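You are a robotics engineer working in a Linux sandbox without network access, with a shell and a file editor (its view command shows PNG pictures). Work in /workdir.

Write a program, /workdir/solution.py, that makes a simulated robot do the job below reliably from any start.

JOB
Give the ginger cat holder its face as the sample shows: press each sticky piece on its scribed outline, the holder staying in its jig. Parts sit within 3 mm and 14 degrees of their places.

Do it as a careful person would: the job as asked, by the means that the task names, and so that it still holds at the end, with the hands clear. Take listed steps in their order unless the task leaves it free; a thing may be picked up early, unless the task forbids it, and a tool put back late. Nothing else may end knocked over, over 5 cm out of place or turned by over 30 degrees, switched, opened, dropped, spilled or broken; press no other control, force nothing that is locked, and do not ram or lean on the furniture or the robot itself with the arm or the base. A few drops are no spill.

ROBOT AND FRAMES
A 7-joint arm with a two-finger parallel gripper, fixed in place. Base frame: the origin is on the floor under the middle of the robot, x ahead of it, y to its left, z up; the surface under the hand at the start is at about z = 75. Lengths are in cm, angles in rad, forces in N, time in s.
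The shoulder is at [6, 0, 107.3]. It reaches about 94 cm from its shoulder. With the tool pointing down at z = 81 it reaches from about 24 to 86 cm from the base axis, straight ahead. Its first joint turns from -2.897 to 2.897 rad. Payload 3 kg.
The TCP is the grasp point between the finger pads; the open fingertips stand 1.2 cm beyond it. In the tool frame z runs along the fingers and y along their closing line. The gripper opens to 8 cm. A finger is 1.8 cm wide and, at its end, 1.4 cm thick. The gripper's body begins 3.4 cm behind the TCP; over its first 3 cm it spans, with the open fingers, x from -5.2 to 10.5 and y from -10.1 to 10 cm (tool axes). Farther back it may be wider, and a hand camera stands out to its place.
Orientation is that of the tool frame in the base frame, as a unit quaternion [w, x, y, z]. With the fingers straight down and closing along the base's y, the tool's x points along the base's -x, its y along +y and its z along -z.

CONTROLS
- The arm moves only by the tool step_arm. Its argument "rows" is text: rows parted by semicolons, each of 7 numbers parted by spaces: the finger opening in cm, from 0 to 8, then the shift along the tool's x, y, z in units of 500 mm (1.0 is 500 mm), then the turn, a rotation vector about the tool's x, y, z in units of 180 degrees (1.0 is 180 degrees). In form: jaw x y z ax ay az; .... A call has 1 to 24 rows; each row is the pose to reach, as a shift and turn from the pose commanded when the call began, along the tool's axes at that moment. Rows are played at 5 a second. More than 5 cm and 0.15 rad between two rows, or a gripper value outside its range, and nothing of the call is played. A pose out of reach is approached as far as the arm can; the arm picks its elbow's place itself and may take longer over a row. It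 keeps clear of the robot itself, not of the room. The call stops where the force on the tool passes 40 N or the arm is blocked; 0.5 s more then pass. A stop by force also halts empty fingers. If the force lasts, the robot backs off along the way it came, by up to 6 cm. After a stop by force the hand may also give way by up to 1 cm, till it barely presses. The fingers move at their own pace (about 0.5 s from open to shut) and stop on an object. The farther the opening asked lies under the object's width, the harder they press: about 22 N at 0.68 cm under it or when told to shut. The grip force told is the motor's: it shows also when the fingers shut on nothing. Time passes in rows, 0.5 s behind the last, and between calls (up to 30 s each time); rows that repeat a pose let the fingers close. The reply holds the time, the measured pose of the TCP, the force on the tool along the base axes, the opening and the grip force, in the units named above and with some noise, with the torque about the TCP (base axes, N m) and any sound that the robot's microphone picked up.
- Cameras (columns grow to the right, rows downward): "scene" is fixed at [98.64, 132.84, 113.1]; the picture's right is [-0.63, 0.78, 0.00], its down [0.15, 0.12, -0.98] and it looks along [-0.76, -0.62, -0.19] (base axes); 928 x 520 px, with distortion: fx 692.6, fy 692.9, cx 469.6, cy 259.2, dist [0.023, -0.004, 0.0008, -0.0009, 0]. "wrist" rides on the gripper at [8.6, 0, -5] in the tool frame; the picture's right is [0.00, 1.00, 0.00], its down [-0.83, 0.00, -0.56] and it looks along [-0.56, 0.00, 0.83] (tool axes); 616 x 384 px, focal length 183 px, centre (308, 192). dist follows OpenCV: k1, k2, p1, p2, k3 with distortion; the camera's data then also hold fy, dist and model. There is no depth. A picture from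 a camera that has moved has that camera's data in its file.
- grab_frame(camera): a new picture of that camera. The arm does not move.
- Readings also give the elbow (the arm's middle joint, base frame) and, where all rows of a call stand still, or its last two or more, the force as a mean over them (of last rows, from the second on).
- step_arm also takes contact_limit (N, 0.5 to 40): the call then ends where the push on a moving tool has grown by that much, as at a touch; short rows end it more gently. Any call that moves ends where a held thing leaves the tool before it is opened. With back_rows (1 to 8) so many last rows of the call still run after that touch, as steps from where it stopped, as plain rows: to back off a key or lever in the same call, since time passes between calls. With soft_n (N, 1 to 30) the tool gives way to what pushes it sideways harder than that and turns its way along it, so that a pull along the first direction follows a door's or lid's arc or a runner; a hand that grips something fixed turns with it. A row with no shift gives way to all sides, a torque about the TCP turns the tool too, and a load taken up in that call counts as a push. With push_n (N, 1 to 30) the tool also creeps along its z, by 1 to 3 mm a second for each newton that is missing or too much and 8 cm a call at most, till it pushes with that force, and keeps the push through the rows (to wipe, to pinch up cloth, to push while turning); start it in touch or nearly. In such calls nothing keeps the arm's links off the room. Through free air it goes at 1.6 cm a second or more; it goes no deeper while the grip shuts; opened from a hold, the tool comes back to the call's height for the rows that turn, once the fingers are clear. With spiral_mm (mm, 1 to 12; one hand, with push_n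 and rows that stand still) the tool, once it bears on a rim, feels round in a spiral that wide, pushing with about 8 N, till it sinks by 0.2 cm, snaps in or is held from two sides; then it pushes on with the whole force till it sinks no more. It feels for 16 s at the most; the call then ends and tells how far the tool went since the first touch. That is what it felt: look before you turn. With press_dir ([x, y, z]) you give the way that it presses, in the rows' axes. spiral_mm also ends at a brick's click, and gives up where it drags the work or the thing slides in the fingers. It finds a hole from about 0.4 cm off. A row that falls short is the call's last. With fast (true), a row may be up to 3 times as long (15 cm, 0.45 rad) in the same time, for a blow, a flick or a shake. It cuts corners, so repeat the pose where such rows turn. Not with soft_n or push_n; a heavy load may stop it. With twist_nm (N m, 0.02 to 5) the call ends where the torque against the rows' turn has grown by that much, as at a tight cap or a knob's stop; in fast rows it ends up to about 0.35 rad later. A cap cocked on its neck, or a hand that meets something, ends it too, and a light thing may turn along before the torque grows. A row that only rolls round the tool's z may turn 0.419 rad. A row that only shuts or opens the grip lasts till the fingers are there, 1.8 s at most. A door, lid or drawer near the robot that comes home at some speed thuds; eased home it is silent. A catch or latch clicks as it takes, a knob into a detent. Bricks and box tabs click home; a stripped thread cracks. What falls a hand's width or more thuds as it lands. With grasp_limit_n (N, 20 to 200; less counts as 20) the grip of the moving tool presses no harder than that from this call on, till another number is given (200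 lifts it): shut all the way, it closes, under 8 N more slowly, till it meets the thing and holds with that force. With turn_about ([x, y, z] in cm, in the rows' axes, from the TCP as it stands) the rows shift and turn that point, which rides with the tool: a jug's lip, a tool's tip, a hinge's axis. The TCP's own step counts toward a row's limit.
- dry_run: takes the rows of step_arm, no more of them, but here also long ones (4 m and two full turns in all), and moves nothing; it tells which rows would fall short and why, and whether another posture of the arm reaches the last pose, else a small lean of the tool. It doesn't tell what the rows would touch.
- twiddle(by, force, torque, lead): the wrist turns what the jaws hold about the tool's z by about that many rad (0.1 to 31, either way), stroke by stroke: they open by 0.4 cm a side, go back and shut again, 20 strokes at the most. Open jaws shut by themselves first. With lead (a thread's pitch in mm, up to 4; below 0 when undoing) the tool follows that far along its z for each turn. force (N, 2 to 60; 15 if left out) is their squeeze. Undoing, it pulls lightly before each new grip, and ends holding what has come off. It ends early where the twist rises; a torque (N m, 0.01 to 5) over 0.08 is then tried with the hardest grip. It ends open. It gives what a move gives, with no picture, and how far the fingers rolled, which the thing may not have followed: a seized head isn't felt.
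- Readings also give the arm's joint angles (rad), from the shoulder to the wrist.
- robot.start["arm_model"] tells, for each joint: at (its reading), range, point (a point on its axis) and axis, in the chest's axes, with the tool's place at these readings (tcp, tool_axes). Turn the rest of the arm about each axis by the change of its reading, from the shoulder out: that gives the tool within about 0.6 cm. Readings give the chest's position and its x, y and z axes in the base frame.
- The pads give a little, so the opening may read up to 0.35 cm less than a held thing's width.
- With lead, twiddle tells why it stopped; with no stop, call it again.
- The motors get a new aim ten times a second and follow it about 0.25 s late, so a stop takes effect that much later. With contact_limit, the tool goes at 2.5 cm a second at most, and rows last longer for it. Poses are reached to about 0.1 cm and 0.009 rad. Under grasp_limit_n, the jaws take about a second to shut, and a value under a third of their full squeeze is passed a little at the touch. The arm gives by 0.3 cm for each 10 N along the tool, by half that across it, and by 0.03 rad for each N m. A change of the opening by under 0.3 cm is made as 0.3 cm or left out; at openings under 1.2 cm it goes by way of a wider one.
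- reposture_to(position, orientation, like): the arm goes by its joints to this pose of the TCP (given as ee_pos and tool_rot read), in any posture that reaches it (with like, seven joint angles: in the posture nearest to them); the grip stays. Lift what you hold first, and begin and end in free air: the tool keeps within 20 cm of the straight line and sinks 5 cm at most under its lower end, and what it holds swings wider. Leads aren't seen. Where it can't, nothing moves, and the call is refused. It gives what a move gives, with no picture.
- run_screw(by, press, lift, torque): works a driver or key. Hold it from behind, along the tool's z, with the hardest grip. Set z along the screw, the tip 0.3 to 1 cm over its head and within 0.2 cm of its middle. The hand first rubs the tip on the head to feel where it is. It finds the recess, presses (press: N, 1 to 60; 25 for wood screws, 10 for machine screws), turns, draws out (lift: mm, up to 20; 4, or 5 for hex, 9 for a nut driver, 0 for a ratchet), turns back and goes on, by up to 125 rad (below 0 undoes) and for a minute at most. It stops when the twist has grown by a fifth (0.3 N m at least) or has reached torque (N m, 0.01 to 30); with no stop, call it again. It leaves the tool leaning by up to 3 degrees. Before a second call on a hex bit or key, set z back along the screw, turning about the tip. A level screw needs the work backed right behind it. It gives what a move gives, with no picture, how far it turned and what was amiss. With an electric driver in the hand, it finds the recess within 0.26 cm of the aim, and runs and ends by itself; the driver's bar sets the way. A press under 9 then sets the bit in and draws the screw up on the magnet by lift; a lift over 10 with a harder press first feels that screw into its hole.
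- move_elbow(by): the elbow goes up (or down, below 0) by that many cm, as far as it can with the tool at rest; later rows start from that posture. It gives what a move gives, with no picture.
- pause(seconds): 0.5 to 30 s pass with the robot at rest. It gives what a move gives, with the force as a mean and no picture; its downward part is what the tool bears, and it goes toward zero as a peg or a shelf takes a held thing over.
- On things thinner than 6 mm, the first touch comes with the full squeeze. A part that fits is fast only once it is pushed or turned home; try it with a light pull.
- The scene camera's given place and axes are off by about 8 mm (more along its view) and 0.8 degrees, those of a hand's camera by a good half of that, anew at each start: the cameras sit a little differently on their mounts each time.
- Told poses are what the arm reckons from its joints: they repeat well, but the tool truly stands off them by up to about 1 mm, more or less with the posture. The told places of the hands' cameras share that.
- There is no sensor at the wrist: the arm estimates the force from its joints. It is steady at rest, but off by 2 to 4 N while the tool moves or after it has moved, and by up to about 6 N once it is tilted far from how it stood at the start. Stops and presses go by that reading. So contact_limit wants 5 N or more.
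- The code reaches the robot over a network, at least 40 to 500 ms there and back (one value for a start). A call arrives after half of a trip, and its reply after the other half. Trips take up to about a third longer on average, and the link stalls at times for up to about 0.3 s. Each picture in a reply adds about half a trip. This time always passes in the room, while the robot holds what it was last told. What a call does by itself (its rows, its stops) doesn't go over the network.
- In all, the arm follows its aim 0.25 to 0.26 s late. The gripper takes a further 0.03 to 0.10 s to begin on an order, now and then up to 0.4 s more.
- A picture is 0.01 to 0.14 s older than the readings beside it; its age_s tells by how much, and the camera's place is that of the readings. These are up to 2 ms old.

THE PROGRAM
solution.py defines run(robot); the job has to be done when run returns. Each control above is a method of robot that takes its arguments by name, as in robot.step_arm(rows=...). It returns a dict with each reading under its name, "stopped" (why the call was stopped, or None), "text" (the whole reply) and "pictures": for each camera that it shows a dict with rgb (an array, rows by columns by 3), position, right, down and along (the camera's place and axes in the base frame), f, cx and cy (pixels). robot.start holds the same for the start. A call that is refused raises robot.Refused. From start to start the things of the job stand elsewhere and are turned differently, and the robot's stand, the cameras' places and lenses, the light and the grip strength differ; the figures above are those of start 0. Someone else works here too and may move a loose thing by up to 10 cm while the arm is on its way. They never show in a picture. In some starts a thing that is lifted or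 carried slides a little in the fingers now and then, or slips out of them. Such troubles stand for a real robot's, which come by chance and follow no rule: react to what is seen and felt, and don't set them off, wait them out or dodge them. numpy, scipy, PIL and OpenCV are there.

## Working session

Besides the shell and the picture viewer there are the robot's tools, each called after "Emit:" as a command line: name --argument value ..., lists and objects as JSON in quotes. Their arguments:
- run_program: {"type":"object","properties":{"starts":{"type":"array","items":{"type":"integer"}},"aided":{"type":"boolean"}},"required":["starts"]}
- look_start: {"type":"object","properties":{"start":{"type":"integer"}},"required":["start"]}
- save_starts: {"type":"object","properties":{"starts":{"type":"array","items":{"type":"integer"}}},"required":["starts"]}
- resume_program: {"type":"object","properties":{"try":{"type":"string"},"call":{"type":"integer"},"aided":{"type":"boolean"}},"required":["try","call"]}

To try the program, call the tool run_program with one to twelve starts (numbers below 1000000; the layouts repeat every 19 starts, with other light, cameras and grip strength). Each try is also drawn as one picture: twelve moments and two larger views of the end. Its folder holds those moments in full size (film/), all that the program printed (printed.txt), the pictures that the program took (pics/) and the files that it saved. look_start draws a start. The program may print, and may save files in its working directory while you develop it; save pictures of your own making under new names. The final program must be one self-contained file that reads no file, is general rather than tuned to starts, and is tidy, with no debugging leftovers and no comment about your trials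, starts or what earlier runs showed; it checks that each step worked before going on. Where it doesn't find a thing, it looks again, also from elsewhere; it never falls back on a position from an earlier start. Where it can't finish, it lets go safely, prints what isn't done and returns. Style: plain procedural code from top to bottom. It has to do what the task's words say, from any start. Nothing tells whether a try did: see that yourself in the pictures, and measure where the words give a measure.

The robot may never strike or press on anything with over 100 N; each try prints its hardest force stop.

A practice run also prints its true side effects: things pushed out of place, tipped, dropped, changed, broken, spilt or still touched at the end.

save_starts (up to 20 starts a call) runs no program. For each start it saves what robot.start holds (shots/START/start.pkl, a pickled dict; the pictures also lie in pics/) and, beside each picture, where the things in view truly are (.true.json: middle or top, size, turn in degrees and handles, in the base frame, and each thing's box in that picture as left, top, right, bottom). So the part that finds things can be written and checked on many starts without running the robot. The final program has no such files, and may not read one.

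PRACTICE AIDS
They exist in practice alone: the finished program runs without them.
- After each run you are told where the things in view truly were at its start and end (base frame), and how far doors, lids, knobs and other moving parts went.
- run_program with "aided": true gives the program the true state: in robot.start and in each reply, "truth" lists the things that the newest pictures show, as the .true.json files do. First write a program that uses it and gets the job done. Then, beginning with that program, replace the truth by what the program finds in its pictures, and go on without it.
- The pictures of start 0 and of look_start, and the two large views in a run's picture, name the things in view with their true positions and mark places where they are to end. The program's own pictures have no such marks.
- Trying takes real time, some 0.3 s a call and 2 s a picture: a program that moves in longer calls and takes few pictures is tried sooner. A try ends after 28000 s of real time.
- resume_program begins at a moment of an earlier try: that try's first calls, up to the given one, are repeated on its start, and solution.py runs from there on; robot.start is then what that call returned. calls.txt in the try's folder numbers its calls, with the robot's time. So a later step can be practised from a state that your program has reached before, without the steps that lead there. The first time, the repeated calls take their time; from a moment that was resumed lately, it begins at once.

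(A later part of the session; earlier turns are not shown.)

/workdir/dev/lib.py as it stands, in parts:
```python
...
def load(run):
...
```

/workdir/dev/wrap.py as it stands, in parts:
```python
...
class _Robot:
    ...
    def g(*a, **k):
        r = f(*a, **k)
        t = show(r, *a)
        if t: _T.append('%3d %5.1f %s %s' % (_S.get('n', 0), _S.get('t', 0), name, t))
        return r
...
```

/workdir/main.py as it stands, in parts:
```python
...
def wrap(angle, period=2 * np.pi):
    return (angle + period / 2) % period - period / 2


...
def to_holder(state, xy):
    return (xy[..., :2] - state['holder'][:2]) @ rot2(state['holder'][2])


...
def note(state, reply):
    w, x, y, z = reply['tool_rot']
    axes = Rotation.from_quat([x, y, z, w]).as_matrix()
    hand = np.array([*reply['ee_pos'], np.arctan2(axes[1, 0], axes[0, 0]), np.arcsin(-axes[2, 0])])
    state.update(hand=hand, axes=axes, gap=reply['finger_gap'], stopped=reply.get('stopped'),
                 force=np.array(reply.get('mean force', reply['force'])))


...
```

Emit:
run_program --starts '[3,7,8,9,10,11]'

```text
start 3: the program ran to its end; ended at 312 s after 204 calls; force stops 0; side effects: none; picture: runs/017_start3/film.png
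truly, at the start (base frame, cm): nose patch middle [17.8, 64.7, 76.6], turned 0.0 degrees; eye patch middle [14.2, 64.8, 76.6], turned 0.0 degrees; eye patch middle [21.4, 64.8, 76.6], turned 0.0 degrees; ear patch middle [16.0, 60.2, 76.6], turned 0.0 degrees; ear patch middle [20.8, 60.2, 76.6], turned 0.0 degrees; cream whisker middle [14.2, 54.6, 76.6], turned 90.0 degrees; cream whisker middle [17.8, 54.6, 76.6], turned 90.0 degrees; cream whisker middle [21.4, 54.6, 76.6], turned 90.0 degrees; cream whisker middle [25.0, 54.6, 76.6], turned 90.0 degrees; sample middle [-11.2, 55.2, 79.9], turned 0.0 degrees; brown whisker middle [-20.4, 59.4, 75.6], turned 164.0 degrees; brown whisker middle [-25.4, 58.8, 75.6], turned 28.0 degrees; brown nose middle [-23.0, 60.1, 75.5], turned -174.0 degrees; brown cat holder middle [-23.0, 59.4, 75.3], turned -174.0 degrees; brown whisker middle [-20.6, 61.3, 75.6], turned 28.0 degrees; rivet press ram middle [-35.0, 69.0, 89.5], slid to -0.0 (shut 0.0, open 2.6)
truly, at the end (base frame, cm): nose patch middle [2.4, 54.6, 76.4], turned 0.0 degrees; eye patch middle [0.6, 56.6, 76.4], turned 0.0 degrees; eye patch middle [4.1, 56.6, 76.4], turned 1.0 degrees; ear patch middle [-1.5, 58.7, 76.4], turned 14.0 degrees; ear patch middle [6.3, 58.7, 76.4], turned -14.0 degrees; cream whisker middle [-0.5, 53.1, 76.4], turned -166.0 degrees; cream whisker middle [-0.6, 54.9, 76.4], turned 174.0 degrees; cream whisker middle [5.1, 53.1, 76.4], turned 166.0 degrees; cream whisker middle [5.4, 54.8, 76.4], turned 11.0 degrees; ginger cat holder middle [2.4, 56.0, 76.0], turned 0.0 degrees; steel jig plate middle [2.3, 56.0, 75.5], turned 0.0 degrees; leather patch middle [5.4, 68.7, 75.6], turned -165.0 degrees; leather patch middle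 [5.6, 68.7, 75.4], turned -164.0 degrees; leather patch middle [5.2, 68.8, 75.3], turned -166.0 degrees; leather patch middle [5.6, 68.7, 75.2], turned -163.0 degrees; sample middle [-11.2, 55.2, 79.9], turned 0.0 degrees
truly, parts that move: rivet press ram slides from 0 (shut) to 26 (open) mm: -0 at the start, -0 to -0 on the way, -0 at the end
All nine pieces are pressed on their outlines.
wall 656 {'search_pieces': 1, 'measure_piece': 9, 'pick': 9, 'lay': 0, 'press': 9, 'track_holder': 1}

start 7: the program crashed; ended at 222 s after 149 calls; force stops 0; side effects: none; picture: runs/017_start7/film.png
truly, at the start (base frame, cm): nose patch middle [63.3, 44.0, 76.6], turned -53.0 degrees; eye patch middle [61.2, 46.9, 76.6], turned -53.0 degrees; eye patch middle [65.5, 41.1, 76.6], turned -53.0 degrees; ear patch middle [58.6, 42.7, 76.6], turned -53.0 degrees; ear patch middle [61.5, 38.8, 76.6], turned -53.0 degrees; cream whisker middle [53.1, 40.8, 76.6], turned 37.0 degrees; cream whisker middle [55.2, 37.9, 76.6], turned 37.0 degrees; cream whisker middle [57.4, 35.0, 76.6], turned 37.0 degrees; cream whisker middle [59.5, 32.1, 76.6], turned 37.0 degrees
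truly, at the end (base frame, cm): nose patch middle [63.3, 44.0, 76.6], turned -53.0 degrees; eye patch middle [43.9, 50.2, 76.4], turned -43.0 degrees; eye patch middle [65.6, 41.1, 76.6], turned -53.0 degrees; ear patch middle [43.8, 53.5, 76.4], turned -29.0 degrees; ear patch middle [61.5, 38.8, 76.6], turned -53.0 degrees; cream whisker middle [40.5, 48.2, 76.4], turned 161.0 degrees; cream whisker middle [41.8, 49.7, 76.4], turned 127.0 degrees; cream whisker middle [57.4, 35.0, 76.6], turned 37.0 degrees; cream whisker middle [59.5, 32.1, 76.6], turned 37.0 degrees; ginger cat holder middle [44.6, 48.6, 76.0], turned -45.0 degrees; steel jig plate middle [44.7, 48.7, 75.5], turned -45.0 degrees; sample middle [34.6, 57.5, 79.9], turned -45.0 degrees; leather patch middle [55.9, 55.4, 75.6], turned 150.0 degrees; leather patch middle [55.8, 55.6, 75.3], turned 149.0 degrees; leather patch middle [55.8, 55.5, 75.1], turned 150.0 degrees; leather patch middle [56.0, 55.3, 75.4], turned 151.0 degrees
wall 948 {'search_pieces': 1, 'measure_piece': 4, 'pick': 7, 'lay': 0, 'press': 3, 'track_holder': 0}
Traceback (most recent call last):
  File "solution.py", line 981, in run
    try: (_experiment if '_experiment' in globals() else _run)(_Robot(robot))
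         ~~~~~~~~~~~~~~~~~~~~~~~~~~~~~~~~~~~~~~~~~~~~~~~~~~~~~^^^^^^^^^^^^^^^
  File "solution.py", line 918, in run
    make_face(robot, state)
    ~~~~~~~~~^^^^^^^^^^^^^^
  File "solution.py", line 898, in make_face
    offset = mount_piece(robot, state, slot, piece_from_above(robot, state, slot) if again else None)
  File "solution.py", line 873, in mount_piece
    grip = plan and pick(robot, state, slot.kind, piece, plan[0])
                    ~~~~^^^^^^^^^^^^^^^^^^^^^^^^^^^^^^^^^^^^^^^^^
  File "solution.py", line 955, in g
    r = f(*a, **k)
  File "solution.py", line 780, in pick
    arrived = (settle(robot, state, goal + (.45 if known else .8) * UP, .35)
               ~~~~~~^^^^^^^^^^^^^^^^^^^^^^^^^^^^^^^^^^^^^^^^^^^^^^^^^^^^^^^
  File "solution.py", line 590, in settle
    if not move(robot, state, goal, step=step, contact_limit=6):
           ~~~~^^^^^^^^^^^^^^^^^^^^^^^^^^^^^^^^^^^^^^^^^^^^^^^^
  File "solution.py", line 580, in move
    reply = robot.step_arm(rows=';'.join(rows), **options)
  File "solution.py", line 939, in call
    if _time.time() - _T0 > _CAP: raise RuntimeError('real time cap')
                                  ^^^^^^^^^^^^^^^^^^^^^^^^^^^^^^^^^^^
RuntimeError: real time cap

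start 8: the program crashed; ended at 371 s after 230 calls; force stops 0; side effects: none; picture: runs/017_start8/film.png
truly, at the start (base frame, cm): nose patch middle [18.0, 66.4, 76.6], turned -4.0 degrees; eye patch middle [14.4, 66.7, 76.6], turned -4.0 degrees; eye patch middle [21.6, 66.2, 76.6], turned -4.0 degrees; ear patch middle [15.9, 62.0, 76.6], turned -4.0 degrees; ear patch middle [20.7, 61.6, 76.6], turned -4.0 degrees; cream whisker middle [13.7, 56.5, 76.6], turned 86.0 degrees; cream whisker middle [17.3, 56.3, 76.6], turned 86.0 degrees; cream whisker middle [20.9, 56.0, 76.6], turned 86.0 degrees; cream whisker middle [24.5, 55.8, 76.6], turned 86.0 degrees; sample middle [-11.2, 55.2, 79.9], turned 0.0 degrees; brown whisker middle [-20.4, 59.4, 75.6], turned 164.0 degrees; brown nose middle [-23.0, 60.1, 75.5], turned -174.0 degrees; brown whisker middle [-20.6, 61.3, 75.6], turned 28.0 degrees; brown whisker middle [-25.4, 58.8, 75.6], turned 28.0 degrees; rivet press ram middle [-35.0, 69.0, 89.5], slid to -0.0 (shut 0.0, open 2.6); brown cat holder middle [-23.0, 59.4, 75.3], turned -174.0 degrees
truly, at the end (base frame, cm): nose patch middle [2.3, 54.4, 76.4], turned -1.0 degrees; eye patch middle [0.6, 56.5, 76.4], turned 0.0 degrees; eye patch middle [4.2, 56.5, 76.4], turned 1.0 degrees; ear patch middle [6.3, 58.5, 76.4], turned -15.0 degrees; ear patch middle [-1.5, 58.6, 76.4], turned 13.0 degrees; cream whisker middle [-0.6, 53.0, 76.4], turned -167.0 degrees; cream whisker middle [-0.8, 54.7, 76.4], turned 168.0 degrees; cream whisker middle [5.2, 52.9, 76.4], turned 158.0 degrees; cream whisker middle [5.2, 54.6, 76.4], turned 10.0 degrees; ginger cat holder middle [2.3, 55.8, 76.0], turned -1.0 degrees; steel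 jig plate middle [2.2, 56.0, 75.5], turned 0.0 degrees; patch rest middle [19.4, 60.7, 75.7], turned -4.0 degrees; leather patch middle [5.4, 68.7, 75.6], turned -165.0 degrees; leather patch middle [5.6, 68.7, 75.4], turned -164.0 degrees; leather patch middle [5.6, 68.7, 75.2], turned -163.0 degrees; leather patch middle [5.2, 68.7, 75.1], turned -165.0 degrees
truly, parts that move: rivet press ram slides from 0 (shut) to 26 (open) mm: -0 at the start, -0 to -0 on the way, -0 at the end
wall 928 {'search_pieces': 1, 'measure_piece': 11, 'pick': 12, 'lay': 0, 'press': 8, 'track_holder': 0}
Traceback (most recent call last):
  File "solution.py", line 981, in run
    try: (_experiment if '_experiment' in globals() else _run)(_Robot(robot))
         ~~~~~~~~~~~~~~~~~~~~~~~~~~~~~~~~~~~~~~~~~~~~~~~~~~~~~^^^^^^^^^^^^^^^
  File "solution.py", line 918, in run
    make_face(robot, state)
    ~~~~~~~~~^^^^^^^^^^^^^^
  File "solution.py", line 898, in make_face
    offset = mount_piece(robot, state, slot, piece_from_above(robot, state, slot) if again else None)
  File "solution.py", line 884, in mount_piece
    piece = piece_on_slot(robot, state, slot) if laid and post is None else None
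            ~~~~~~~~~~~~~^^^^^^^^^^^^^^^^^^^^
  File "solution.py", line 955, in g
    r = f(*a, **k)
  File "solution.py", line 835, in piece_on_slot
    pic = look(robot, state)
  File "solution.py", line 629, in look
    pic = dict(robot.grab_frame(camera='wrist')['pictures']['wrist'])
               ~~~~~~~~~~~~~~~~^^^^^^^^^^^^^^^^
  File "solution.py", line 939, in call
    if _time.time() - _T0 > _CAP: raise RuntimeError('real time cap')
                                  ^^^^^^^^^^^^^^^^^^^^^^^^^^^^^^^^^^^
RuntimeError: real time cap

start 9: the program crashed; ended at 325 s after 183 calls; force stops 0; side effects: face whisker is still touched; picture: runs/017_start9/film.png
truly, at the start (base frame, cm): nose patch middle [58.2, 41.5, 76.6], turned -45.0 degrees; eye patch middle [55.7, 44.1, 76.6], turned -45.0 degrees; eye patch middle [60.8, 39.0, 76.6], turned -45.0 degrees; ear patch middle [53.7, 39.5, 76.6], turned -45.0 degrees; ear patch middle [57.1, 36.1, 76.6], turned -45.0 degrees; cream whisker middle [48.5, 36.8, 76.6], turned 45.0 degrees; cream whisker middle [51.0, 34.3, 76.6], turned 45.0 degrees; cream whisker middle [53.6, 31.8, 76.6], turned 45.0 degrees; cream whisker middle [56.1, 29.2, 76.6], turned 45.0 degrees; patch rest middle [55.6, 36.3, 75.7], turned -45.0 degrees; ginger cat holder middle [41.1, 45.1, 76.0], turned -45.0 degrees; steel jig plate middle [41.2, 45.1, 75.5], turned -45.0 degrees; leather patch middle [52.3, 51.8, 75.6], turned 150.0 degrees; leather patch middle [52.5, 51.7, 75.4], turned 151.0 degrees; leather patch middle [52.5, 51.7, 75.2], turned 152.0 degrees; leather patch middle [52.3, 52.1, 75.3], turned 149.0 degrees
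truly, at the end (base frame, cm): nose patch middle [40.0, 44.0, 76.4], turned -46.0 degrees; eye patch middle [42.9, 44.3, 76.4], turned -45.0 degrees; eye patch middle [40.2, 46.8, 76.4], turned -45.0 degrees; ear patch middle [40.2, 49.8, 76.4], turned -30.0 degrees; ear patch middle [45.8, 44.1, 76.4], turned -60.0 degrees; cream whisker middle [37.0, 45.0, 76.4], turned 149.0 degrees; cream whisker middle [38.1, 46.4, 76.4], turned 125.0 degrees; cream whisker middle [40.9, 41.2, 76.4], turned 121.0 degrees; cream whisker middle [42.3, 42.1, 76.9], turned -35.0 degrees; ginger cat holder middle [41.0, 45.1, 76.0], turned -45.0 degrees; steel jig plate middle [41.2, 45.1, 75.5], turned -45.0 degrees; patch rest middle [55.7, 36.4, 75.7], turned -45.0 degrees; leather patch middle [52.3, 51.8, 75.6], turned 150.0 degrees; leather patch middle [52.5, 51.7, 75.4], turned 151.0 degrees; leather patch middle [52.5, 51.7, 75.2], turned 152.0 degrees; leather patch middle [52.3, 52.0, 75.1], turned 150.0 degrees
wall 903 {'search_pieces': 1, 'measure_piece': 9, 'pick': 9, 'lay': 0, 'press': 8, 'track_holder': 0}
Traceback (most recent call last):
  File "solution.py", line 981, in run
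    try: (_experiment if '_experiment' in globals() else _run)(_Robot(robot))
         ~~~~~~~~~~~~~~~~~~~~~~~~~~~~~~~~~~~~~~~~~~~~~~~~~~~~~^^^^^^^^^^^^^^^
  File "solution.py", line 918, in run
    make_face(robot, state)
    ~~~~~~~~~^^^^^^^^^^^^^^
  File "solution.py", line 898, in make_face
    offset = mount_piece(robot, state, slot, piece_from_above(robot, state, slot) if again else None)
  File "solution.py", line 883, in mount_piece
    laid = lay(robot, state, slot, grip, flip, post)
  File "solution.py", line 955, in g
    r = f(*a, **k)
  File "solution.py", line 814, in lay
    if state['stopped'] or post is None and not track_holder(state, look(robot, state)):
                                                                    ~~~~^^^^^^^^^^^^^^
  File "solution.py", line 629, in look
    pic = dict(robot.grab_frame(camera='wrist')['pictures']['wrist'])
               ~~~~~~~~~~~~~~~~^^^^^^^^^^^^^^^^
  File "solution.py", line 939, in call
    if _time.time() - _T0 > _CAP: raise RuntimeError('real time cap')
                                  ^^^^^^^^^^^^^^^^^^^^^^^^^^^^^^^^^^^
RuntimeError: real time cap

start 10: the program crashed; ended at 228 s after 146 calls; force stops 0; side effects: none; picture: runs/017_start10/film.png
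truly, at the start (base frame, cm): nose patch middle [23.3, 63.2, 76.6], turned 3.0 degrees; eye patch middle [19.7, 63.1, 76.6], turned 3.0 degrees; eye patch middle [26.9, 63.5, 76.6], turned 3.0 degrees; ear patch middle [21.7, 58.6, 76.6], turned 3.0 degrees; ear patch middle [26.5, 58.8, 76.6], turned 3.0 degrees; cream whisker middle [20.2, 52.9, 76.6], turned 93.0 degrees; cream whisker middle [23.8, 53.1, 76.6], turned 93.0 degrees; cream whisker middle [27.4, 53.3, 76.6], turned 93.0 degrees; cream whisker middle [31.0, 53.5, 76.6], turned 93.0 degrees; sample middle [-6.2, 55.2, 79.9], turned 0.0 degrees; rivet press ram middle [-30.0, 69.0, 89.5], slid to -0.0 (shut 0.0, open 2.6); brown whisker middle [-15.4, 59.4, 75.6], turned 164.0 degrees; rivet press lever middle [-33.4, 72.8, 103.9], turned to -0.0 degrees (shut 0.0, open 55.0); brown whisker middle [-15.6, 61.3, 75.6], turned 28.0 degrees; brown whisker middle [-20.4, 58.8, 75.6], turned 28.0 degrees; brown cat holder middle [-18.0, 59.4, 75.3], turned -174.0 degrees
truly, at the end (base frame, cm): nose patch middle [7.3, 54.4, 76.4], turned 0.0 degrees; eye patch middle [5.6, 56.5, 76.4], turned -2.0 degrees; eye patch middle [9.1, 56.5, 76.4], turned -2.0 degrees; ear patch middle [3.5, 58.7, 76.4], turned 14.0 degrees; ear patch middle [11.3, 58.6, 76.4], turned -14.0 degrees; cream whisker middle [4.5, 53.1, 76.4], turned -164.0 degrees; cream whisker middle [4.3, 54.8, 76.4], turned 170.0 degrees; cream whisker middle [27.4, 53.4, 76.6], turned 93.0 degrees; cream whisker middle [31.0, 53.6, 76.6], turned 93.0 degrees; ginger cat holder middle [7.3, 55.8, 76.0], turned 0.0 degrees; steel jig plate middle [7.2, 56.0, 75.5], turned 0.0 degrees; leather patch middle [10.4, 68.7, 75.6], turned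 -165.0 degrees; leather patch middle [10.6, 68.7, 75.4], turned -164.0 degrees; leather patch middle [10.6, 68.7, 75.2], turned -163.0 degrees; leather patch middle [10.2, 68.8, 75.3], turned -166.0 degrees; sample middle [-6.2, 55.2, 79.9], turned 0.0 degrees
truly, parts that move: rivet press ram slides from 0 (shut) to 26 (open) mm: -0 at the start, -0 to -0 on the way, -0 at the end; rivet press lever turns from 0 (shut) to 55 (open) degrees: -0 at the start, -0 to -0 on the way, -0 at the end
wall 922 {'search_pieces': 1, 'measure_piece': 7, 'pick': 7, 'lay': 0, 'press': 6, 'track_holder': 0}
Traceback (most recent call last):
  File "solution.py", line 981, in run
    try: (_experiment if '_experiment' in globals() else _run)(_Robot(robot))
         ~~~~~~~~~~~~~~~~~~~~~~~~~~~~~~~~~~~~~~~~~~~~~~~~~~~~~^^^^^^^^^^^^^^^
  File "solution.py", line 918, in run
    make_face(robot, state)
    ~~~~~~~~~^^^^^^^^^^^^^^
  File "solution.py", line 898, in make_face
    offset = mount_piece(robot, state, slot, piece_from_above(robot, state, slot) if again else None)
  File "solution.py", line 884, in mount_piece
    piece = piece_on_slot(robot, state, slot) if laid and post is None else None
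            ~~~~~~~~~~~~~^^^^^^^^^^^^^^^^^^^^
  File "solution.py", line 955, in g
    r = f(*a, **k)
  File "solution.py", line 835, in piece_on_slot
    pic = look(robot, state)
  File "solution.py", line 629, in look
    pic = dict(robot.grab_frame(camera='wrist')['pictures']['wrist'])
               ~~~~~~~~~~~~~~~~^^^^^^^^^^^^^^^^
  File "solution.py", line 939, in call
    if _time.time() - _T0 > _CAP: raise RuntimeError('real time cap')
                                  ^^^^^^^^^^^^^^^^^^^^^^^^^^^^^^^^^^^
RuntimeError: real time cap

start 11: the program ran to its end; ended at 297 s after 207 calls; force stops 0; side effects: none; picture: runs/017_start11/film.png
truly, at the start (base frame, cm): nose patch middle [22.9, 66.5, 76.6], turned 2.0 degrees; eye patch middle [19.3, 66.5, 76.6], turned 2.0 degrees; eye patch middle [26.5, 66.7, 76.6], turned 2.0 degrees; ear patch middle [21.3, 61.9, 76.6], turned 2.0 degrees; ear patch middle [26.1, 62.1, 76.6], turned 2.0 degrees; cream whisker middle [19.6, 56.3, 76.6], turned 92.0 degrees; cream whisker middle [23.2, 56.4, 76.6], turned 92.0 degrees; cream whisker middle [26.8, 56.5, 76.6], turned 92.0 degrees; cream whisker middle [30.4, 56.6, 76.6], turned 92.0 degrees; patch rest middle [24.9, 61.0, 75.7], turned 2.0 degrees
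truly, at the end (base frame, cm): nose patch middle [7.1, 54.5, 76.4], turned 0.0 degrees; eye patch middle [5.4, 56.6, 76.4], turned 1.0 degrees; eye patch middle [9.0, 56.6, 76.4], turned 1.0 degrees; ear patch middle [3.2, 58.7, 76.4], turned 14.0 degrees; ear patch middle [11.2, 58.6, 76.4], turned -14.0 degrees; cream whisker middle [4.3, 53.0, 76.4], turned -167.0 degrees; cream whisker middle [4.1, 54.7, 76.4], turned 171.0 degrees; cream whisker middle [9.8, 52.9, 76.4], turned 166.0 degrees; cream whisker middle [10.1, 54.8, 76.4], turned 11.0 degrees; ginger cat holder middle [7.1, 55.8, 76.0], turned 0.0 degrees; steel jig plate middle [7.2, 56.0, 75.5], turned 0.0 degrees; leather patch middle [10.4, 68.7, 75.6], turned -165.0 degrees; leather patch middle [10.5, 68.7, 75.4], turned -164.0 degrees; leather patch middle [10.1, 68.8, 75.3], turned -166.0 degrees; leather patch middle [10.2, 68.7, 75.1], turned -165.0 degrees; sample middle [-6.2, 55.1, 79.9], turned 0.0 degrees
All nine pieces are pressed on their outlines.
wall 725 {'search_pieces': 1, 'measure_piece': 9, 'pick': 10, 'lay': 0, 'press': 9, 'track_holder': 0}
```

```bash
cd /workdir; nproc; uptime; for s in 7 8; do echo == $s; cut -c1-150 runs/017_start$s/trace.txt | grep -v calibrate; done
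```

```text
2
 03:14:19 up 14:48,  0 users,  load average: 0.06, 0.03, 0.00
== 7
 23  33.3 search_pieces (15 0) ear:[14.   5.6 76.3] [18.8  4.9 76.5] nose:[16.5 10.  76.4] eye:[12.9 10.6 76.4] [20.   9.5 76.5] whisker:[11.4  0.5 76
 25  37.5 measure_piece left ear [13.96  5.54 76.46 -8.35]
 29  43.0 pick [ 0.   20.    0.34  0.08] gap 1.32
 39  56.7 piece_from_above [0.17 0.27] -1 H[ 44.71  48.6  -45.14]
 39  56.7 piece_on_slot [0.17 0.27] -1 H[ 44.71  48.6  -45.14]
 39  56.7 plan_transfer (array([ 0.  , 20.  ,  0.35,  0.  ]), 0, False)
 47  70.8 pick [ 0.   20.    0.36 -0.  ] gap 1.30
 53  77.1 piece_on_slot [0.06 0.04] 4 H[ 44.86  48.75 -45.67]
 57  85.9 press [ 0.53  1.4  16.23] 
 58  85.9 piece_on_slot [-0.02  0.09] 2 H[ 44.78  48.72 -45.64]
 60  88.2 measure_piece left eye [12.83 10.53 76.46 -9.36]
 63  92.7 pick [-15.     0.     0.91   0.03] gap 1.22
 74 106.6 piece_from_above [0.19 0.01] 1 H[ 44.71  48.69 -45.92]
 74 106.6 piece_on_slot [0.19 0.01] 1 H[ 44.71  48.69 -45.92]
 79 118.6 press [ 0.48 -3.24 17.92] 
 80 118.6 piece_on_slot [0.15 0.01] 1 H[ 44.71  48.67 -45.74]
 82 121.9 measure_piece lower left whisker [ 11.51   0.52  76.46 -97.87]
 87 128.5 pick [ 0.    0.    0.96 -0.04] gap 0.34
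 95 139.5 piece_on_slot [0.07 0.03] 1 H[ 44.73  48.68 -45.77]
 99 148.3 press [ 2.01 -1.71 17.09] 
100 148.3 piece_on_slot [0.06 0.03] -0 H[ 44.68  48.66 -45.68]
102 152.4 measure_piece upper left whisker [ 15.09   0.07  76.46 -97.87]
106 158.0 pick [ 0.   20.   -0.83  0.03] gap 0.34
116 171.9 piece_from_above [0.25 0.07] -1 H[ 44.58  48.59 -44.92]
116 171.9 piece_on_slot [0.25 0.07] -1 H[ 44.58  48.59 -44.92]
116 171.9 plan_transfer (array([ 0.  , 20.  , -0.85,  0.  ]), 0, False)
122 183.4 pick [ 0.   20.   -0.82  0.02] gap 0.34
131 193.9 piece_from_above [0.21 0.1 ] 1 H[ 44.58  48.63 -44.34]
131 193.9 piece_on_slot [0.21 0.1 ] 1 H[ 44.58  48.63 -44.34]
131 193.9 plan_transfer (array([ 0.  , 20.  , -0.85,  0.  ]), 0, False)
SLOW 136 39 s
SLOW 137 15 s
SLOW 138 25 s
139 207.3 pick [ 0.   20.   -0.84  0.01] gap 0.34
SLOW 140 15 s
SLOW 142 41 s
SLOW 143 25 s
SLOW 144 49 s
SLOW 145 71 s
SLOW 146 16 s
SLOW 147 145 s
SLOW 148 16 s
148 218.3 piece_from_above [0.26 0.01] 1 H[ 44.61  48.61 -44.61]
148 218.3 piece_on_slot [0.26 0.01] 1 H[ 44.61  48.61 -44.61]
148 218.3 plan_transfer (array([ 0.  , 20.  , -0.85,  0.  ]), 0, False)
SLOW 149 135 s
== 8
 23  37.5 search_pieces (15 0) ear:[18.5  5.6 76.4] [13.7  5.9 76.3] nose:[15.8 10.6 76.3] eye:[12.2 10.7 76.4] [19.4 10.2 76.4] whisker:[11.6  0.6 76
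 25  42.2 measure_piece left ear [18.45  5.57 76.45 -3.86]
 30  49.5 pick [ 0.   20.    0.29  0.07] gap 1.28
 38  60.5 piece_on_slot [-0.03 -0.04] -1 H[ 2.15 55.94  0.09]
 42  69.9 press [ 0.41 -0.9  15.96] 
 43  69.9 piece_on_slot [ 0.01 -0.04] 1 H[ 2.21 55.99  0.04]
 45  72.4 measure_piece left eye [12.14 10.75 76.45 -5.04]
 50  79.8 pick [-15.     0.     0.82   0.05] gap 1.18
 57  89.2 piece_on_slot [ 0.03 -0.02] 0 H[ 2.16 56.   -0.03]
 61  98.8 press [-0.54 -1.88 18.05] 
 62  98.8 piece_on_slot [-0.01 -0.01] 0 H[ 2.15 55.94 -0.14]
 64 102.3 measure_piece lower left whisker [ 11.56   0.61  76.45 -93.31]
 68 108.5 pick [ 0.    0.    0.86 -0.04] gap 0.34
 76 120.3 piece_on_slot [-0.01  0.01] -0 H[ 2.14 55.92 -0.1 ]
 80 130.1 press [ 0.79  0.09 17.45] 
 81 130.1 piece_on_slot [-0.07 -0.03] -0 H[ 2.17 55.88 -0.06]
 83 134.3 measure_piece upper left whisker [ 15.11   0.44  76.45 -93.41]
 87 140.5 pick [ 0.   20.   -0.85  0.01] gap 0.34
 94 150.4 piece_on_slot [-0.14 -0.02] -1 H[ 2.24 55.96  0.22]
 98 160.3 press [-0.39  2.75 17.21] 
101 164.1 piece_from_above [-0.11 -0.01] -1 H[ 2.26 55.89  0.12]
101 164.1 piece_on_slot [-0.11 -0.01] -1 H[ 2.26 55.89  0.12]
103 167.9 measure_piece nose [15.69 10.62 76.45 -3.07]
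106 172.9 pick [0.   0.   0.92 0.03] gap 0.92
115 184.8 piece_on_slot [-0.02 -0.02] -1 H[ 2.23 55.9   0.07]
119 194.4 press [ 2.35 -2.31 18.  ] 
120 194.4 piece_on_slot [-0.01 -0.03] 1 H[ 2.24 55.9   0.14]
122 196.4 measure_piece right ear [13.58  5.91 76.45 -3.61]
127 203.7 pick [ 0.    0.    0.91 -0.01] gap 1.27
136 214.8 piece_on_slot [ 0.02 -0.04] -0 H[ 2.25 55.91 -0.02]
140 224.4 press [ 1.09  0.12 15.52] 
141 224.4 piece_on_slot [-0.01 -0.04] -1 H[ 2.21 55.87  0.06]
143 226.6 measure_piece right eye [19.3  10.38 76.45 -5.06]
146 231.6 pick [15.    0.    0.85  0.05] gap 1.20
153 241.2 piece_on_slot [-0.02 -0.05] 0 H[ 2.24 55.93 -0.19]
157 250.9 press [ 0.76 -0.73 19.53] 
158 250.9 piece_on_slot [-0.04 -0.02] -0 H[ 2.23 55.86  0.03]
160 255.1 measure_piece lower right whisker [ 18.64   0.2   76.45 -93.55]
164 261.4 pick [ 0.    0.    0.87 -0.04] gap 0.34
SLOW 170 24 s
SLOW 171 38 s
SLOW 172 14 s
172 272.6 piece_on_slot [0.06 0.04] -1 H[ 2.17 55.87 -0.02]
SLOW 173 38 s
SLOW 174 29 s
SLOW 175 22 s
176 282.1 press [ 2.92  0.71 18.67] 
177 282.1 piece_on_slot [ 0.15 -0.02] -1 H[ 2.18 55.87 -0.07]
179 285.6 measure_piece upper right whisker [ 22.27   0.    76.45 -93.52]
184 293.2 pick [ 0.    0.   -0.92 -0.04] gap 0.34
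196 310.3 piece_from_above [-0.51 -0.01] 2 H[ 2.23 55.84 -0.64]
196 310.3 piece_on_slot [-0.51 -0.01] 2 H[ 2.23 55.84 -0.64]
196 310.3 plan_transfer (array([ 0.  ,  0.  , -1.05,  0.  ]), 0, False)
202 321.6 pick None gap 0.96
204 325.2 measure_piece upper right whisker [   2.48   -1.12   76.25 -168.24]
204 325.2 plan_transfer (array([ 0.  ,  0.  , -1.05,  0.  ]), 0, False)
211 338.8 comes_free STUCK
215 345.2 put_back PUT BACK
215 345.2 pick None gap 0.68
217 348.8 measure_piece upper right whisker [   2.44   -1.05   76.25 -167.07]
217 348.8 plan_transfer (array([180.01,   0.  ,   2.6 ,   0.  ]), 0, False)
224 362.9 pick [180.01   0.     2.6    0.01] gap 0.34
SLOW 229 74 s
SLOW 230 142 s
```

```bash
cd /workdir; cat > dev/wall.py <<'EOF'
import sys,pickle,numpy as np
for run in sys.argv[1:]:
    L=pickle.load(open('runs/%s/log.pkl'%run,'rb'))['log']; t=0; R=[]
    for e in L:
        c=e['reply'].get('clock',t); R.append((e['name']=='grab_frame',e['wall'],c-t,e['n'])); t=c
    R=np.array(R); m=R[R[:,0]==0]; g=R[R[:,0]==1]
    print(run,'pics %d %.0fs; moves %d %.0fs; sim %.0f'%(len(g),g[:,1].sum(),len(m),m[:,1].sum(),t),'median ratio %.2f'%np.median(m[:,1]/m[:,2]),'slowest',[(int(n),round(w),round(d,1)) for _,w,d,n in m[np.argsort(-m[:,1])[:7]].tolist()])
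EOF
python dev/wall.py 017_start{3,7,8,9,10,11}
```

```text
017_start3 pics 49 92s; moves 155 558s; sim 311 median ratio 1.27 slowest [(172, 40, 1.9), (174, 40, 2.0), (175, 33, 1.3), (171, 25, 1.3), (176, 22, 3.7), (117, 8, 3.7), (136, 8, 3.7)]
017_start7 pics 39 104s; moves 110 839s; sim 222 median ratio 1.35 slowest [(147, 145, 3.7), (149, 135, 3.5), (145, 71, 1.9), (144, 49, 1.2), (142, 41, 2.1), (136, 39, 3.0), (143, 25, 1.0)]
017_start8 pics 52 102s; moves 178 820s; sim 371 median ratio 1.22 slowest [(230, 142, 1.9), (229, 74, 1.3), (171, 38, 2.0), (173, 38, 2.2), (174, 29, 1.2), (170, 24, 1.4), (175, 22, 3.8)]
017_start9 pics 44 103s; moves 139 794s; sim 325 median ratio 1.31 slowest [(170, 64, 2.6), (147, 52, 2.2), (168, 52, 2.1), (149, 49, 2.6), (171, 43, 1.5), (172, 38, 3.9), (150, 34, 1.4)]
017_start10 pics 37 94s; moves 109 823s; sim 228 median ratio 1.33 slowest [(142, 79, 2.7), (146, 59, 2.0), (144, 58, 2.3), (139, 51, 1.7), (133, 50, 3.9), (136, 47, 2.5), (138, 43, 2.1)]
017_start11 pics 51 87s; moves 156 632s; sim 297 median ratio 1.42 slowest [(183, 38, 1.8), (181, 37, 1.8), (185, 25, 3.8), (184, 24, 1.2), (146, 24, 1.8), (180, 19, 1.2), (144, 18, 1.7)]
```

```bash
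cd /workdir; cat > dev/calls.py <<'EOF'
import sys,pickle,numpy as np
sys.path.insert(0,'/workdir'); import main as M
np.set_printoptions(precision=2,suppress=True,linewidth=200,floatmode='fixed',sign=' ')
D=pickle.load(open('runs/%s/log.pkl'%sys.argv[1],'rb')); L=D['log']; t=0
for e in L:
    r=e['reply']; c=r.get('clock',t); d=c-t; t=c
    if int(sys.argv[2])<=e['n']<=int(sys.argv[3]):
        if e['name']=='grab_frame': print(e['n'],'pic'); continue
        s=dict(e['st']); M.note(s,r); h=s['hand']; ed=h[:3]+s['axes']@M.EDGE
        print(e['n'],'r%d'%len(e['args']['rows'].split(';')),'x%.1f'%(e['wall']/d),np.r_[M.to_holder(s,ed),ed[2]-s['top']],'%.0f'%(M.wrap(h[3]-s['holder'][2])*57.3),'jaw %.2f %.2f'%(s['jaw'],s['gap']),'F',s['force'].round(0).astype(int),'STOP' if r['stopped'] else '')
EOF
python dev/calls.py 017_start10 116 146; tail -12 runs/017_start10/trace.txt | grep -v SLOW; for s in 3 9 10 11; do echo == $s; grep -E "piece_on|from_above|STUCK|FAILED|None" runs/017_start$s/trace.txt | awk '{$2="";print}' | sed 's/piece_on_slot/q/; s/piece_from_above/A/; s/H\[.*//' | tr '\n' ' '; echo; done
```

```text
116 r15 x1.7 [ 0.81 -1.24  0.26] 0 jaw 0.00 0.00 F [-2 -1 17] 
117 r8 x2.1 [ 0.85 -1.26  2.42] 0 jaw 0.00 0.00 F [-1  0 -1] 
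118 pic
119 r5 x1.0 [ 13.06   2.55   3.32] 2 jaw 2.39 2.40 F [-1  1  0] 
120 pic
121 r5 x1.0 [ 20.01   3.17   1.17] 3 jaw 2.39 2.40 F [-2  2  0] 
122 r4 x1.1 [ 20.12   3.15   0.20] 3 jaw 2.39 2.40 F [-1  1  0] 
123 r3 x1.4 [ 20.12   3.13   0.20] 3 jaw 1.09 1.29 F [ 1  1 -1] 
124 r2 x1.6 [ 20.12   3.11   1.57] 3 jaw 1.09 1.29 F [-1  1 -2] 
125 r9 x1.8 [ 4.82  2.58  0.60] -14 jaw 1.09 1.29 F [ 0  0  0] 
126 pic
127 r5 x1.3 [ 4.90  2.60  0.08] -14 jaw 1.09 1.29 F [ 0  0  1] 
128 r3 x3.0 [ 4.90  2.60  0.08] -14 jaw 1.74 1.68 F [ 0  0  0] 
129 r6 x1.3 [ 4.86  2.55  1.65] -14 jaw 1.74 1.68 F [-1  0  0] 
130 pic
131 r5 x6.1 [ 4.76  2.44  0.76] -14 jaw 0.00 0.00 F [-1  0  0] 
132 r2 x8.1 [ 4.73  2.50  0.47] -14 jaw 0.00 0.00 F [-3  1  1] 
133 r16 x12.9 [ 4.71  2.49  0.25] -14 jaw 0.00 0.00 F [  0   0  17] 
134 r8 x13.7 [ 4.77  2.48  2.38] -14 jaw 0.00 0.00 F [ 0  2 -1] 
135 pic
136 r6 x18.9 [ 13.75   5.60   3.26] 20 jaw 2.30 2.31 F [-1  0 -1] 
137 pic
138 r5 x20.5 [ 20.36   8.15   1.28] 20 jaw 2.30 2.31 F [-1  0  0] 
139 r5 x30.2 [ 20.32   8.14   0.21] 20 jaw 2.30 2.31 F [-1  2  1] 
140 r3 x26.2 [ 20.32   8.13   0.20] 20 jaw 1.00 1.20 F [-1  1  1] 
141 r2 x35.6 [ 20.30   8.10   1.53] 20 jaw 1.00 1.20 F [-1  0 -1] 
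142 r10 x29.1 [ 2.61  0.97  0.79] 15 jaw 1.00 1.20 F [-1  1  1] 
143 pic
144 r6 x25.3 [ 2.62  0.93  0.10] 15 jaw 1.00 1.20 F [-1  2  0] 
145 r3 x29.4 [ 2.65  0.91  0.06] 15 jaw 1.65 1.59 F [-1  1 -1] 
146 r6 x29.4 [ 2.68  0.92  1.61] 15 jaw 1.65 1.59 F [-1  1  0] 
135 210.7 piece_on_slot [-0.04  0.06] -1 H[ 7.25 55.83 -0.22]
137 213.2 measure_piece right eye [19.52  7.81 76.44  5.22]
140 218.4 pick [15.    0.    0.86 -0.01] gap 1.20
== 3
40  A [0.03 0. ] -0  40  q [0.03 0. ] -0  46  q [-0.05 -0.09] -1  60  q [-0.02 -0.08] 0  65  q [-0.06 -0.08] 0  77  q [-0.07 -0.01] -0  82  q [-0.08 -0.01] 0  96  q [-0.01 0.02] 4  101  q [-0.05 0.03] 4  114  q [-0.03 0.01] 0  119  q [-0.07 0.01] 1  133  q [-0.05 -0.03] -0  138  q [-0.09 -0.03] -1  152  q [-0.11 -0.07] 0  157  q [-0.13 -0.05] 0  173  q [-0.09 0.02] -0  178  q [-0.11 -0.02] -0  194  q [0.08 0.01] 1  199  track_holder FAILED 201  A [0.01 0.01] 1  201  q [0.01 0.01] 1  
== 9
36  q [-0.1 -0.02] -1  43  A [-0.03 0.05] 1  43  q [-0.03 0.05] 1  57  q [ 0.01 -0.03] -0  62  q [-0.04 -0.02] -0  76  q [-0.03 -0.01] 1  81  q [0.13 0.03] 0  94  q [0.01 0.01] 0  99  q [ 0. -0.] 0  112  q [ 0.02 -0. ] -1  117  q [-0.03 -0.02] 1  129  q [0.07 0.03] 0  134  q [0.07 0.05] -1  148  q [0.02 0.06] -0  153  q [-0. 0.11] -0  169  q [-0.1 0.05] 0  174  q [-0.11 0.05] 0  
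== 10
37  q [0.05 0.07] 1  42  q [0.1 0.07] -0  55  q [-0.01 0.01] 0  60  q [-0.02 0.01] 0  73  q [-0.07 0.08] -0  78  q [-0.06 0.08] -0  94  q [-0.06 0.07] 0  101  A [-0.06 0.11] -0  101  q [-0.06 0.11] -0  113  q [-0.04 0.03] -0  118  q [-0.02 0.03] 2  130  q [-0.01 0.07] -0  135  q [-0.04 0.06] -1  
== 11
35  q [-0.03 0.04] -1  40  q [0.03 0.03] -0  54  q [0.06 0.05] 0  59  q [0.03 0.05] 0  73  q [-0.07 0.02] -1  78  q [-0.04 0.01] -1  91  q [-0.02 0.09] 1  96  q [-0.02 -0.01] 2  110  q [0.03 0.03] 0  115  q [0. 0.04] 1  131  A [0.29 0.05] -0  131  q [0.29 0.05] -0  145  q [0.07 0.06] 0  150  q [0.07 0.05] -1  164  q [0.04 0.01] 1  169  q [0.01 0.02] 0  182  q [-0.08 -0.02] -0  187  q [-0.09 -0.08] 0  199  q [0.13 0.01] 1  204  q [0.08 0.08] 1  
```

```bash
cd /workdir; cat > dev/wall2.py <<'EOF'
import sys,pickle,numpy as np,os
for run in sys.argv[1:]:
    L=pickle.load(open('runs/%s/log.pkl'%run,'rb'))['log']; t=0; T=0; B={}
    for e in L:
        c=e['reply'].get('clock',t); T+=e['wall']
        if e['name']!='grab_frame': B.setdefault(int(T//50),[]).append((e['wall'],c-t))
        t=c
    print(run.ljust(12),' '.join('%4.0f'%(np.sum(B[k],0)[0]/np.sum(B[k],0)[1]) if k in B else '   -' for k in range(19)))
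EOF
python dev/wall2.py 017_start{3,7,8,9,10,11}; ls -l --time-style=full-iso runs/017*/log.pkl runs/017*/film.png | cut -c30-; python dev/calls.py 017_start8 163 231
```

```text
017_start3      1    1    1    1    1    2    2    1    3   21   20    5    1    -    -    -    -    -    -
017_start7      1    1    2    1    1    1    2   13   11   20   25   41   37    -    -   39    -    -   38
017_start8      1    1    1    1    1    1    1    1    4   19   17    4    1    1    1   57    -    -   75
017_start9      1    1    1    1    1    1    1    1    4   24   19   11    1   20   25   25   28    3    -
017_start10     1    1    1    1    1    1    2    8   13   19   20   30   26   36    -   29   25   29   29
017_start11     1    1    1    1    1    2    2   11    3    1   18   21    5    3    1    -    -    -    -
9648 1970-01-01 00:00:00.000000000 +0000 runs/017_start10/film.png
6675 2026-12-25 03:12:44.296820647 +0000 runs/017_start10/log.pkl
5276 1970-01-01 00:00:00.000000000 +0000 runs/017_start11/film.png
2652 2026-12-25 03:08:26.964809793 +0000 runs/017_start11/log.pkl
3144 1970-01-01 00:00:00.000000000 +0000 runs/017_start3/film.png
7521 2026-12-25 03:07:18.912806922 +0000 runs/017_start3/log.pkl
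8232 1970-01-01 00:00:00.000000000 +0000 runs/017_start7/film.png
3593 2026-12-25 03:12:12.068819287 +0000 runs/017_start7/log.pkl
0746 1970-01-01 00:00:00.000000000 +0000 runs/017_start8/film.png
4361 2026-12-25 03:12:55.764821130 +0000 runs/017_start8/log.pkl
3058 1970-01-01 00:00:00.000000000 +0000 runs/017_start9/film.png
5023 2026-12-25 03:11:24.368817275 +0000 runs/017_start9/log.pkl
163 r2 x0.8 [18.60 -0.67  0.24] -93 jaw 1.45 1.40 F [ 0  1  1] 
164 r3 x1.3 [18.60 -0.67  0.24] -93 jaw 0.00 0.34 F [ 0  1  1] 
165 r2 x1.5 [18.56 -0.74  1.63] -93 jaw 0.00 0.34 F [ 0  1 -1] 
166 r13 x1.9 [ 3.60 -2.99  0.69] -14 jaw 0.00 0.34 F [ 0  0  2] 
167 pic
168 r5 x1.2 [ 3.66 -2.95  0.15] -14 jaw 0.00 0.34 F [ 1  2  0] 
169 r2 x1.5 [ 3.74 -2.98  0.09] -14 jaw 0.00 0.34 F [-1  1  1] STOP
170 r3 x17.2 [ 3.73 -2.99  0.10] -14 jaw 0.69 0.68 F [-1  1  1] 
171 r6 x19.2 [ 3.78 -3.03  1.69] -14 jaw 0.69 0.68 F [ 1  1  2] 
172 pic
173 r5 x17.4 [ 3.65 -2.98  0.79] -14 jaw 0.00 0.00 F [ 0 -1  1] 
174 r2 x23.9 [ 3.68 -2.96  0.41] -14 jaw 0.00 0.00 F [ 1  1  1] 
175 r15 x5.9 [ 3.76 -3.01  0.23] -14 jaw 0.00 0.00 F [  3   0  19] 
176 r8 x1.9 [ 3.80 -2.96  2.39] -14 jaw 0.00 0.00 F [ 0  0  0] 
177 pic
178 r12 x1.4 [ 22.65   6.14   3.26] -94 jaw 1.45 1.40 F [ 0  0  0] 
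179 pic
180 r5 x0.8 [ 22.26   0.85   1.27] -94 jaw 1.45 1.40 F [ 0  0  0] 
181 r4 x0.9 [ 22.31   0.92   0.24] -94 jaw 1.45 1.40 F [ 2  0  1] 
182 r2 x0.8 [ 22.39   0.82   0.24] -94 jaw 1.45 1.40 F [ 2  0  2] 
183 r2 x1.2 [ 22.30   0.92   0.24] -94 jaw 1.45 1.40 F [ 3  1  1] 
184 r3 x1.2 [ 22.30   0.93   0.24] -94 jaw 0.00 0.34 F [ 3  1  1] 
185 r2 x1.4 [ 22.31   0.83   1.67] -94 jaw 0.00 0.34 F [ 0  1  1] 
186 r12 x1.7 [ 3.93 -1.06  0.68] -170 jaw 0.00 0.34 F [ 1  0  0] 
187 pic
188 r3 x1.3 [ 3.88 -0.91  0.54] -170 jaw 0.00 0.34 F [ 1  0 -1] 
189 r4 x1.6 [ 3.89 -0.89  0.17] -170 jaw 0.00 0.34 F [ 1  0  1] 
190 r2 x1.7 [ 3.90 -1.02  0.06] -170 jaw 0.00 0.34 F [ 0  1  1] 
191 r2 x1.9 [ 3.87 -0.97  0.06] -170 jaw 0.00 0.34 F [ 2 -1  0] 
192 r3 x1.6 [ 3.89 -0.96  0.07] -170 jaw 0.69 0.68 F [ 0 -1  0] 
193 r6 x1.1 [ 3.87 -0.96  1.72] -170 jaw 0.69 0.68 F [ 1  2  1] 
194 pic
195 r14 x0.8 [ 0.02  5.22  6.74] -90 jaw 8.00 7.96 F [-1  1 -1] 
196 pic
197 r13 x1.1 [ 3.47 -0.91  1.03] -168 jaw 0.95 0.96 F [ 0  1  2] 
198 r3 x1.7 [ 3.45 -0.91  0.44] -169 jaw 0.95 0.96 F [ 0 -2  0] 
199 r2 x1.0 [ 3.54 -0.85  0.45] -168 jaw 0.95 0.96 F [ 0 -1  1] 
200 r2 x1.0 [ 3.57 -1.01  0.46] -168 jaw 0.95 0.96 F [ 1  1  2] 
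201 r21 x1.4 [ 3.48 -0.93  0.22] -168 jaw 0.95 0.97 F [ 0  1  4] STOP
202 r3 x1.8 [ 3.56 -0.98  1.43] -168 jaw 0.95 0.96 F [ 0  1  1] 
203 r14 x1.1 [ 0.01  5.21  6.78] -90 jaw 8.00 8.00 F [ 1 -1  1] 
204 pic
205 r13 x0.8 [ 3.42 -0.86  0.97] -168 jaw 0.95 0.91 F [ 1  1  2] 
206 r3 x0.8 [ 3.60 -0.92  0.44] -168 jaw 0.95 0.91 F [ 0 -1  0] 
207 r2 x0.9 [ 3.47 -0.91  0.43] -168 jaw 0.95 0.91 F [ 0  2  2] 
208 r20 x1.6 [ 3.49 -0.84 -0.03] -168 jaw 0.95 0.91 F [ 0  1 -1] STOP
209 r3 x1.9 [ 3.49 -0.85 -0.03] -168 jaw 0.00 0.34 F [ 0  1  0] 
210 r9 x1.8 [ 3.47 -0.92  0.63] -168 jaw 0.00 0.34 F [ 1  1  0] 
211 pic
212 r2 x1.1 [ 3.55 -0.85  0.53] -168 jaw 0.00 0.34 F [ 1  0  0] 
213 r5 x1.6 [ 3.49 -0.82 -0.05] -168 jaw 0.00 0.34 F [ 1  2  2] 
214 r3 x2.4 [ 3.49 -0.83 -0.05] -168 jaw 0.74 0.68 F [ 2  3  2] 
215 r5 x1.2 [ 3.46 -0.81  1.69] -168 jaw 0.74 0.68 F [ 0  0  1] 
216 r14 x0.9 [ 0.04  5.21  6.89] -90 jaw 8.00 7.97 F [ 0  0  0] 
217 pic
218 r16 x1.1 [ 4.97 -0.42  0.94] 13 jaw 0.95 1.02 F [ 1  0  0] 
219 r3 x0.8 [ 4.91 -0.52  0.47] 13 jaw 0.95 1.02 F [ 0  1  1] 
220 r2 x1.2 [ 4.97 -0.45  0.46] 13 jaw 0.95 1.02 F [ 2  0  2] 
221 r21 x1.2 [ 4.97 -0.45 -0.01] 13 jaw 0.95 1.02 F [-1  0  2] STOP
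222 r3 x1.9 [ 4.97 -0.45 -0.01] 13 jaw 0.00 0.34 F [ 1  0  1] 
223 r9 x1.6 [ 5.03 -0.43  0.66] 13 jaw 0.00 0.34 F [ 0 -1 -3] 
224 pic
225 r1 x1.2 [ 5.53 -0.72  0.66] 10 jaw 0.00 0.34 F [ 1  0  0] 
226 pic
227 r6 x1.4 [ 5.57 -0.60  0.06] 10 jaw 0.00 0.34 F [ 2  0  2] 
228 r2 x1.6 [ 5.52 -0.69  0.07] 10 jaw 0.00 0.34 F [-2  2  0] 
229 r3 x57.0 [ 5.53 -0.71  0.06] 10 jaw 0.69 0.68 F [ 0  2  1] 
230 r6 x74.9 [ 5.51 -0.65  1.60] 10 jaw 0.69 0.68 F [ 0  3  1] 
```

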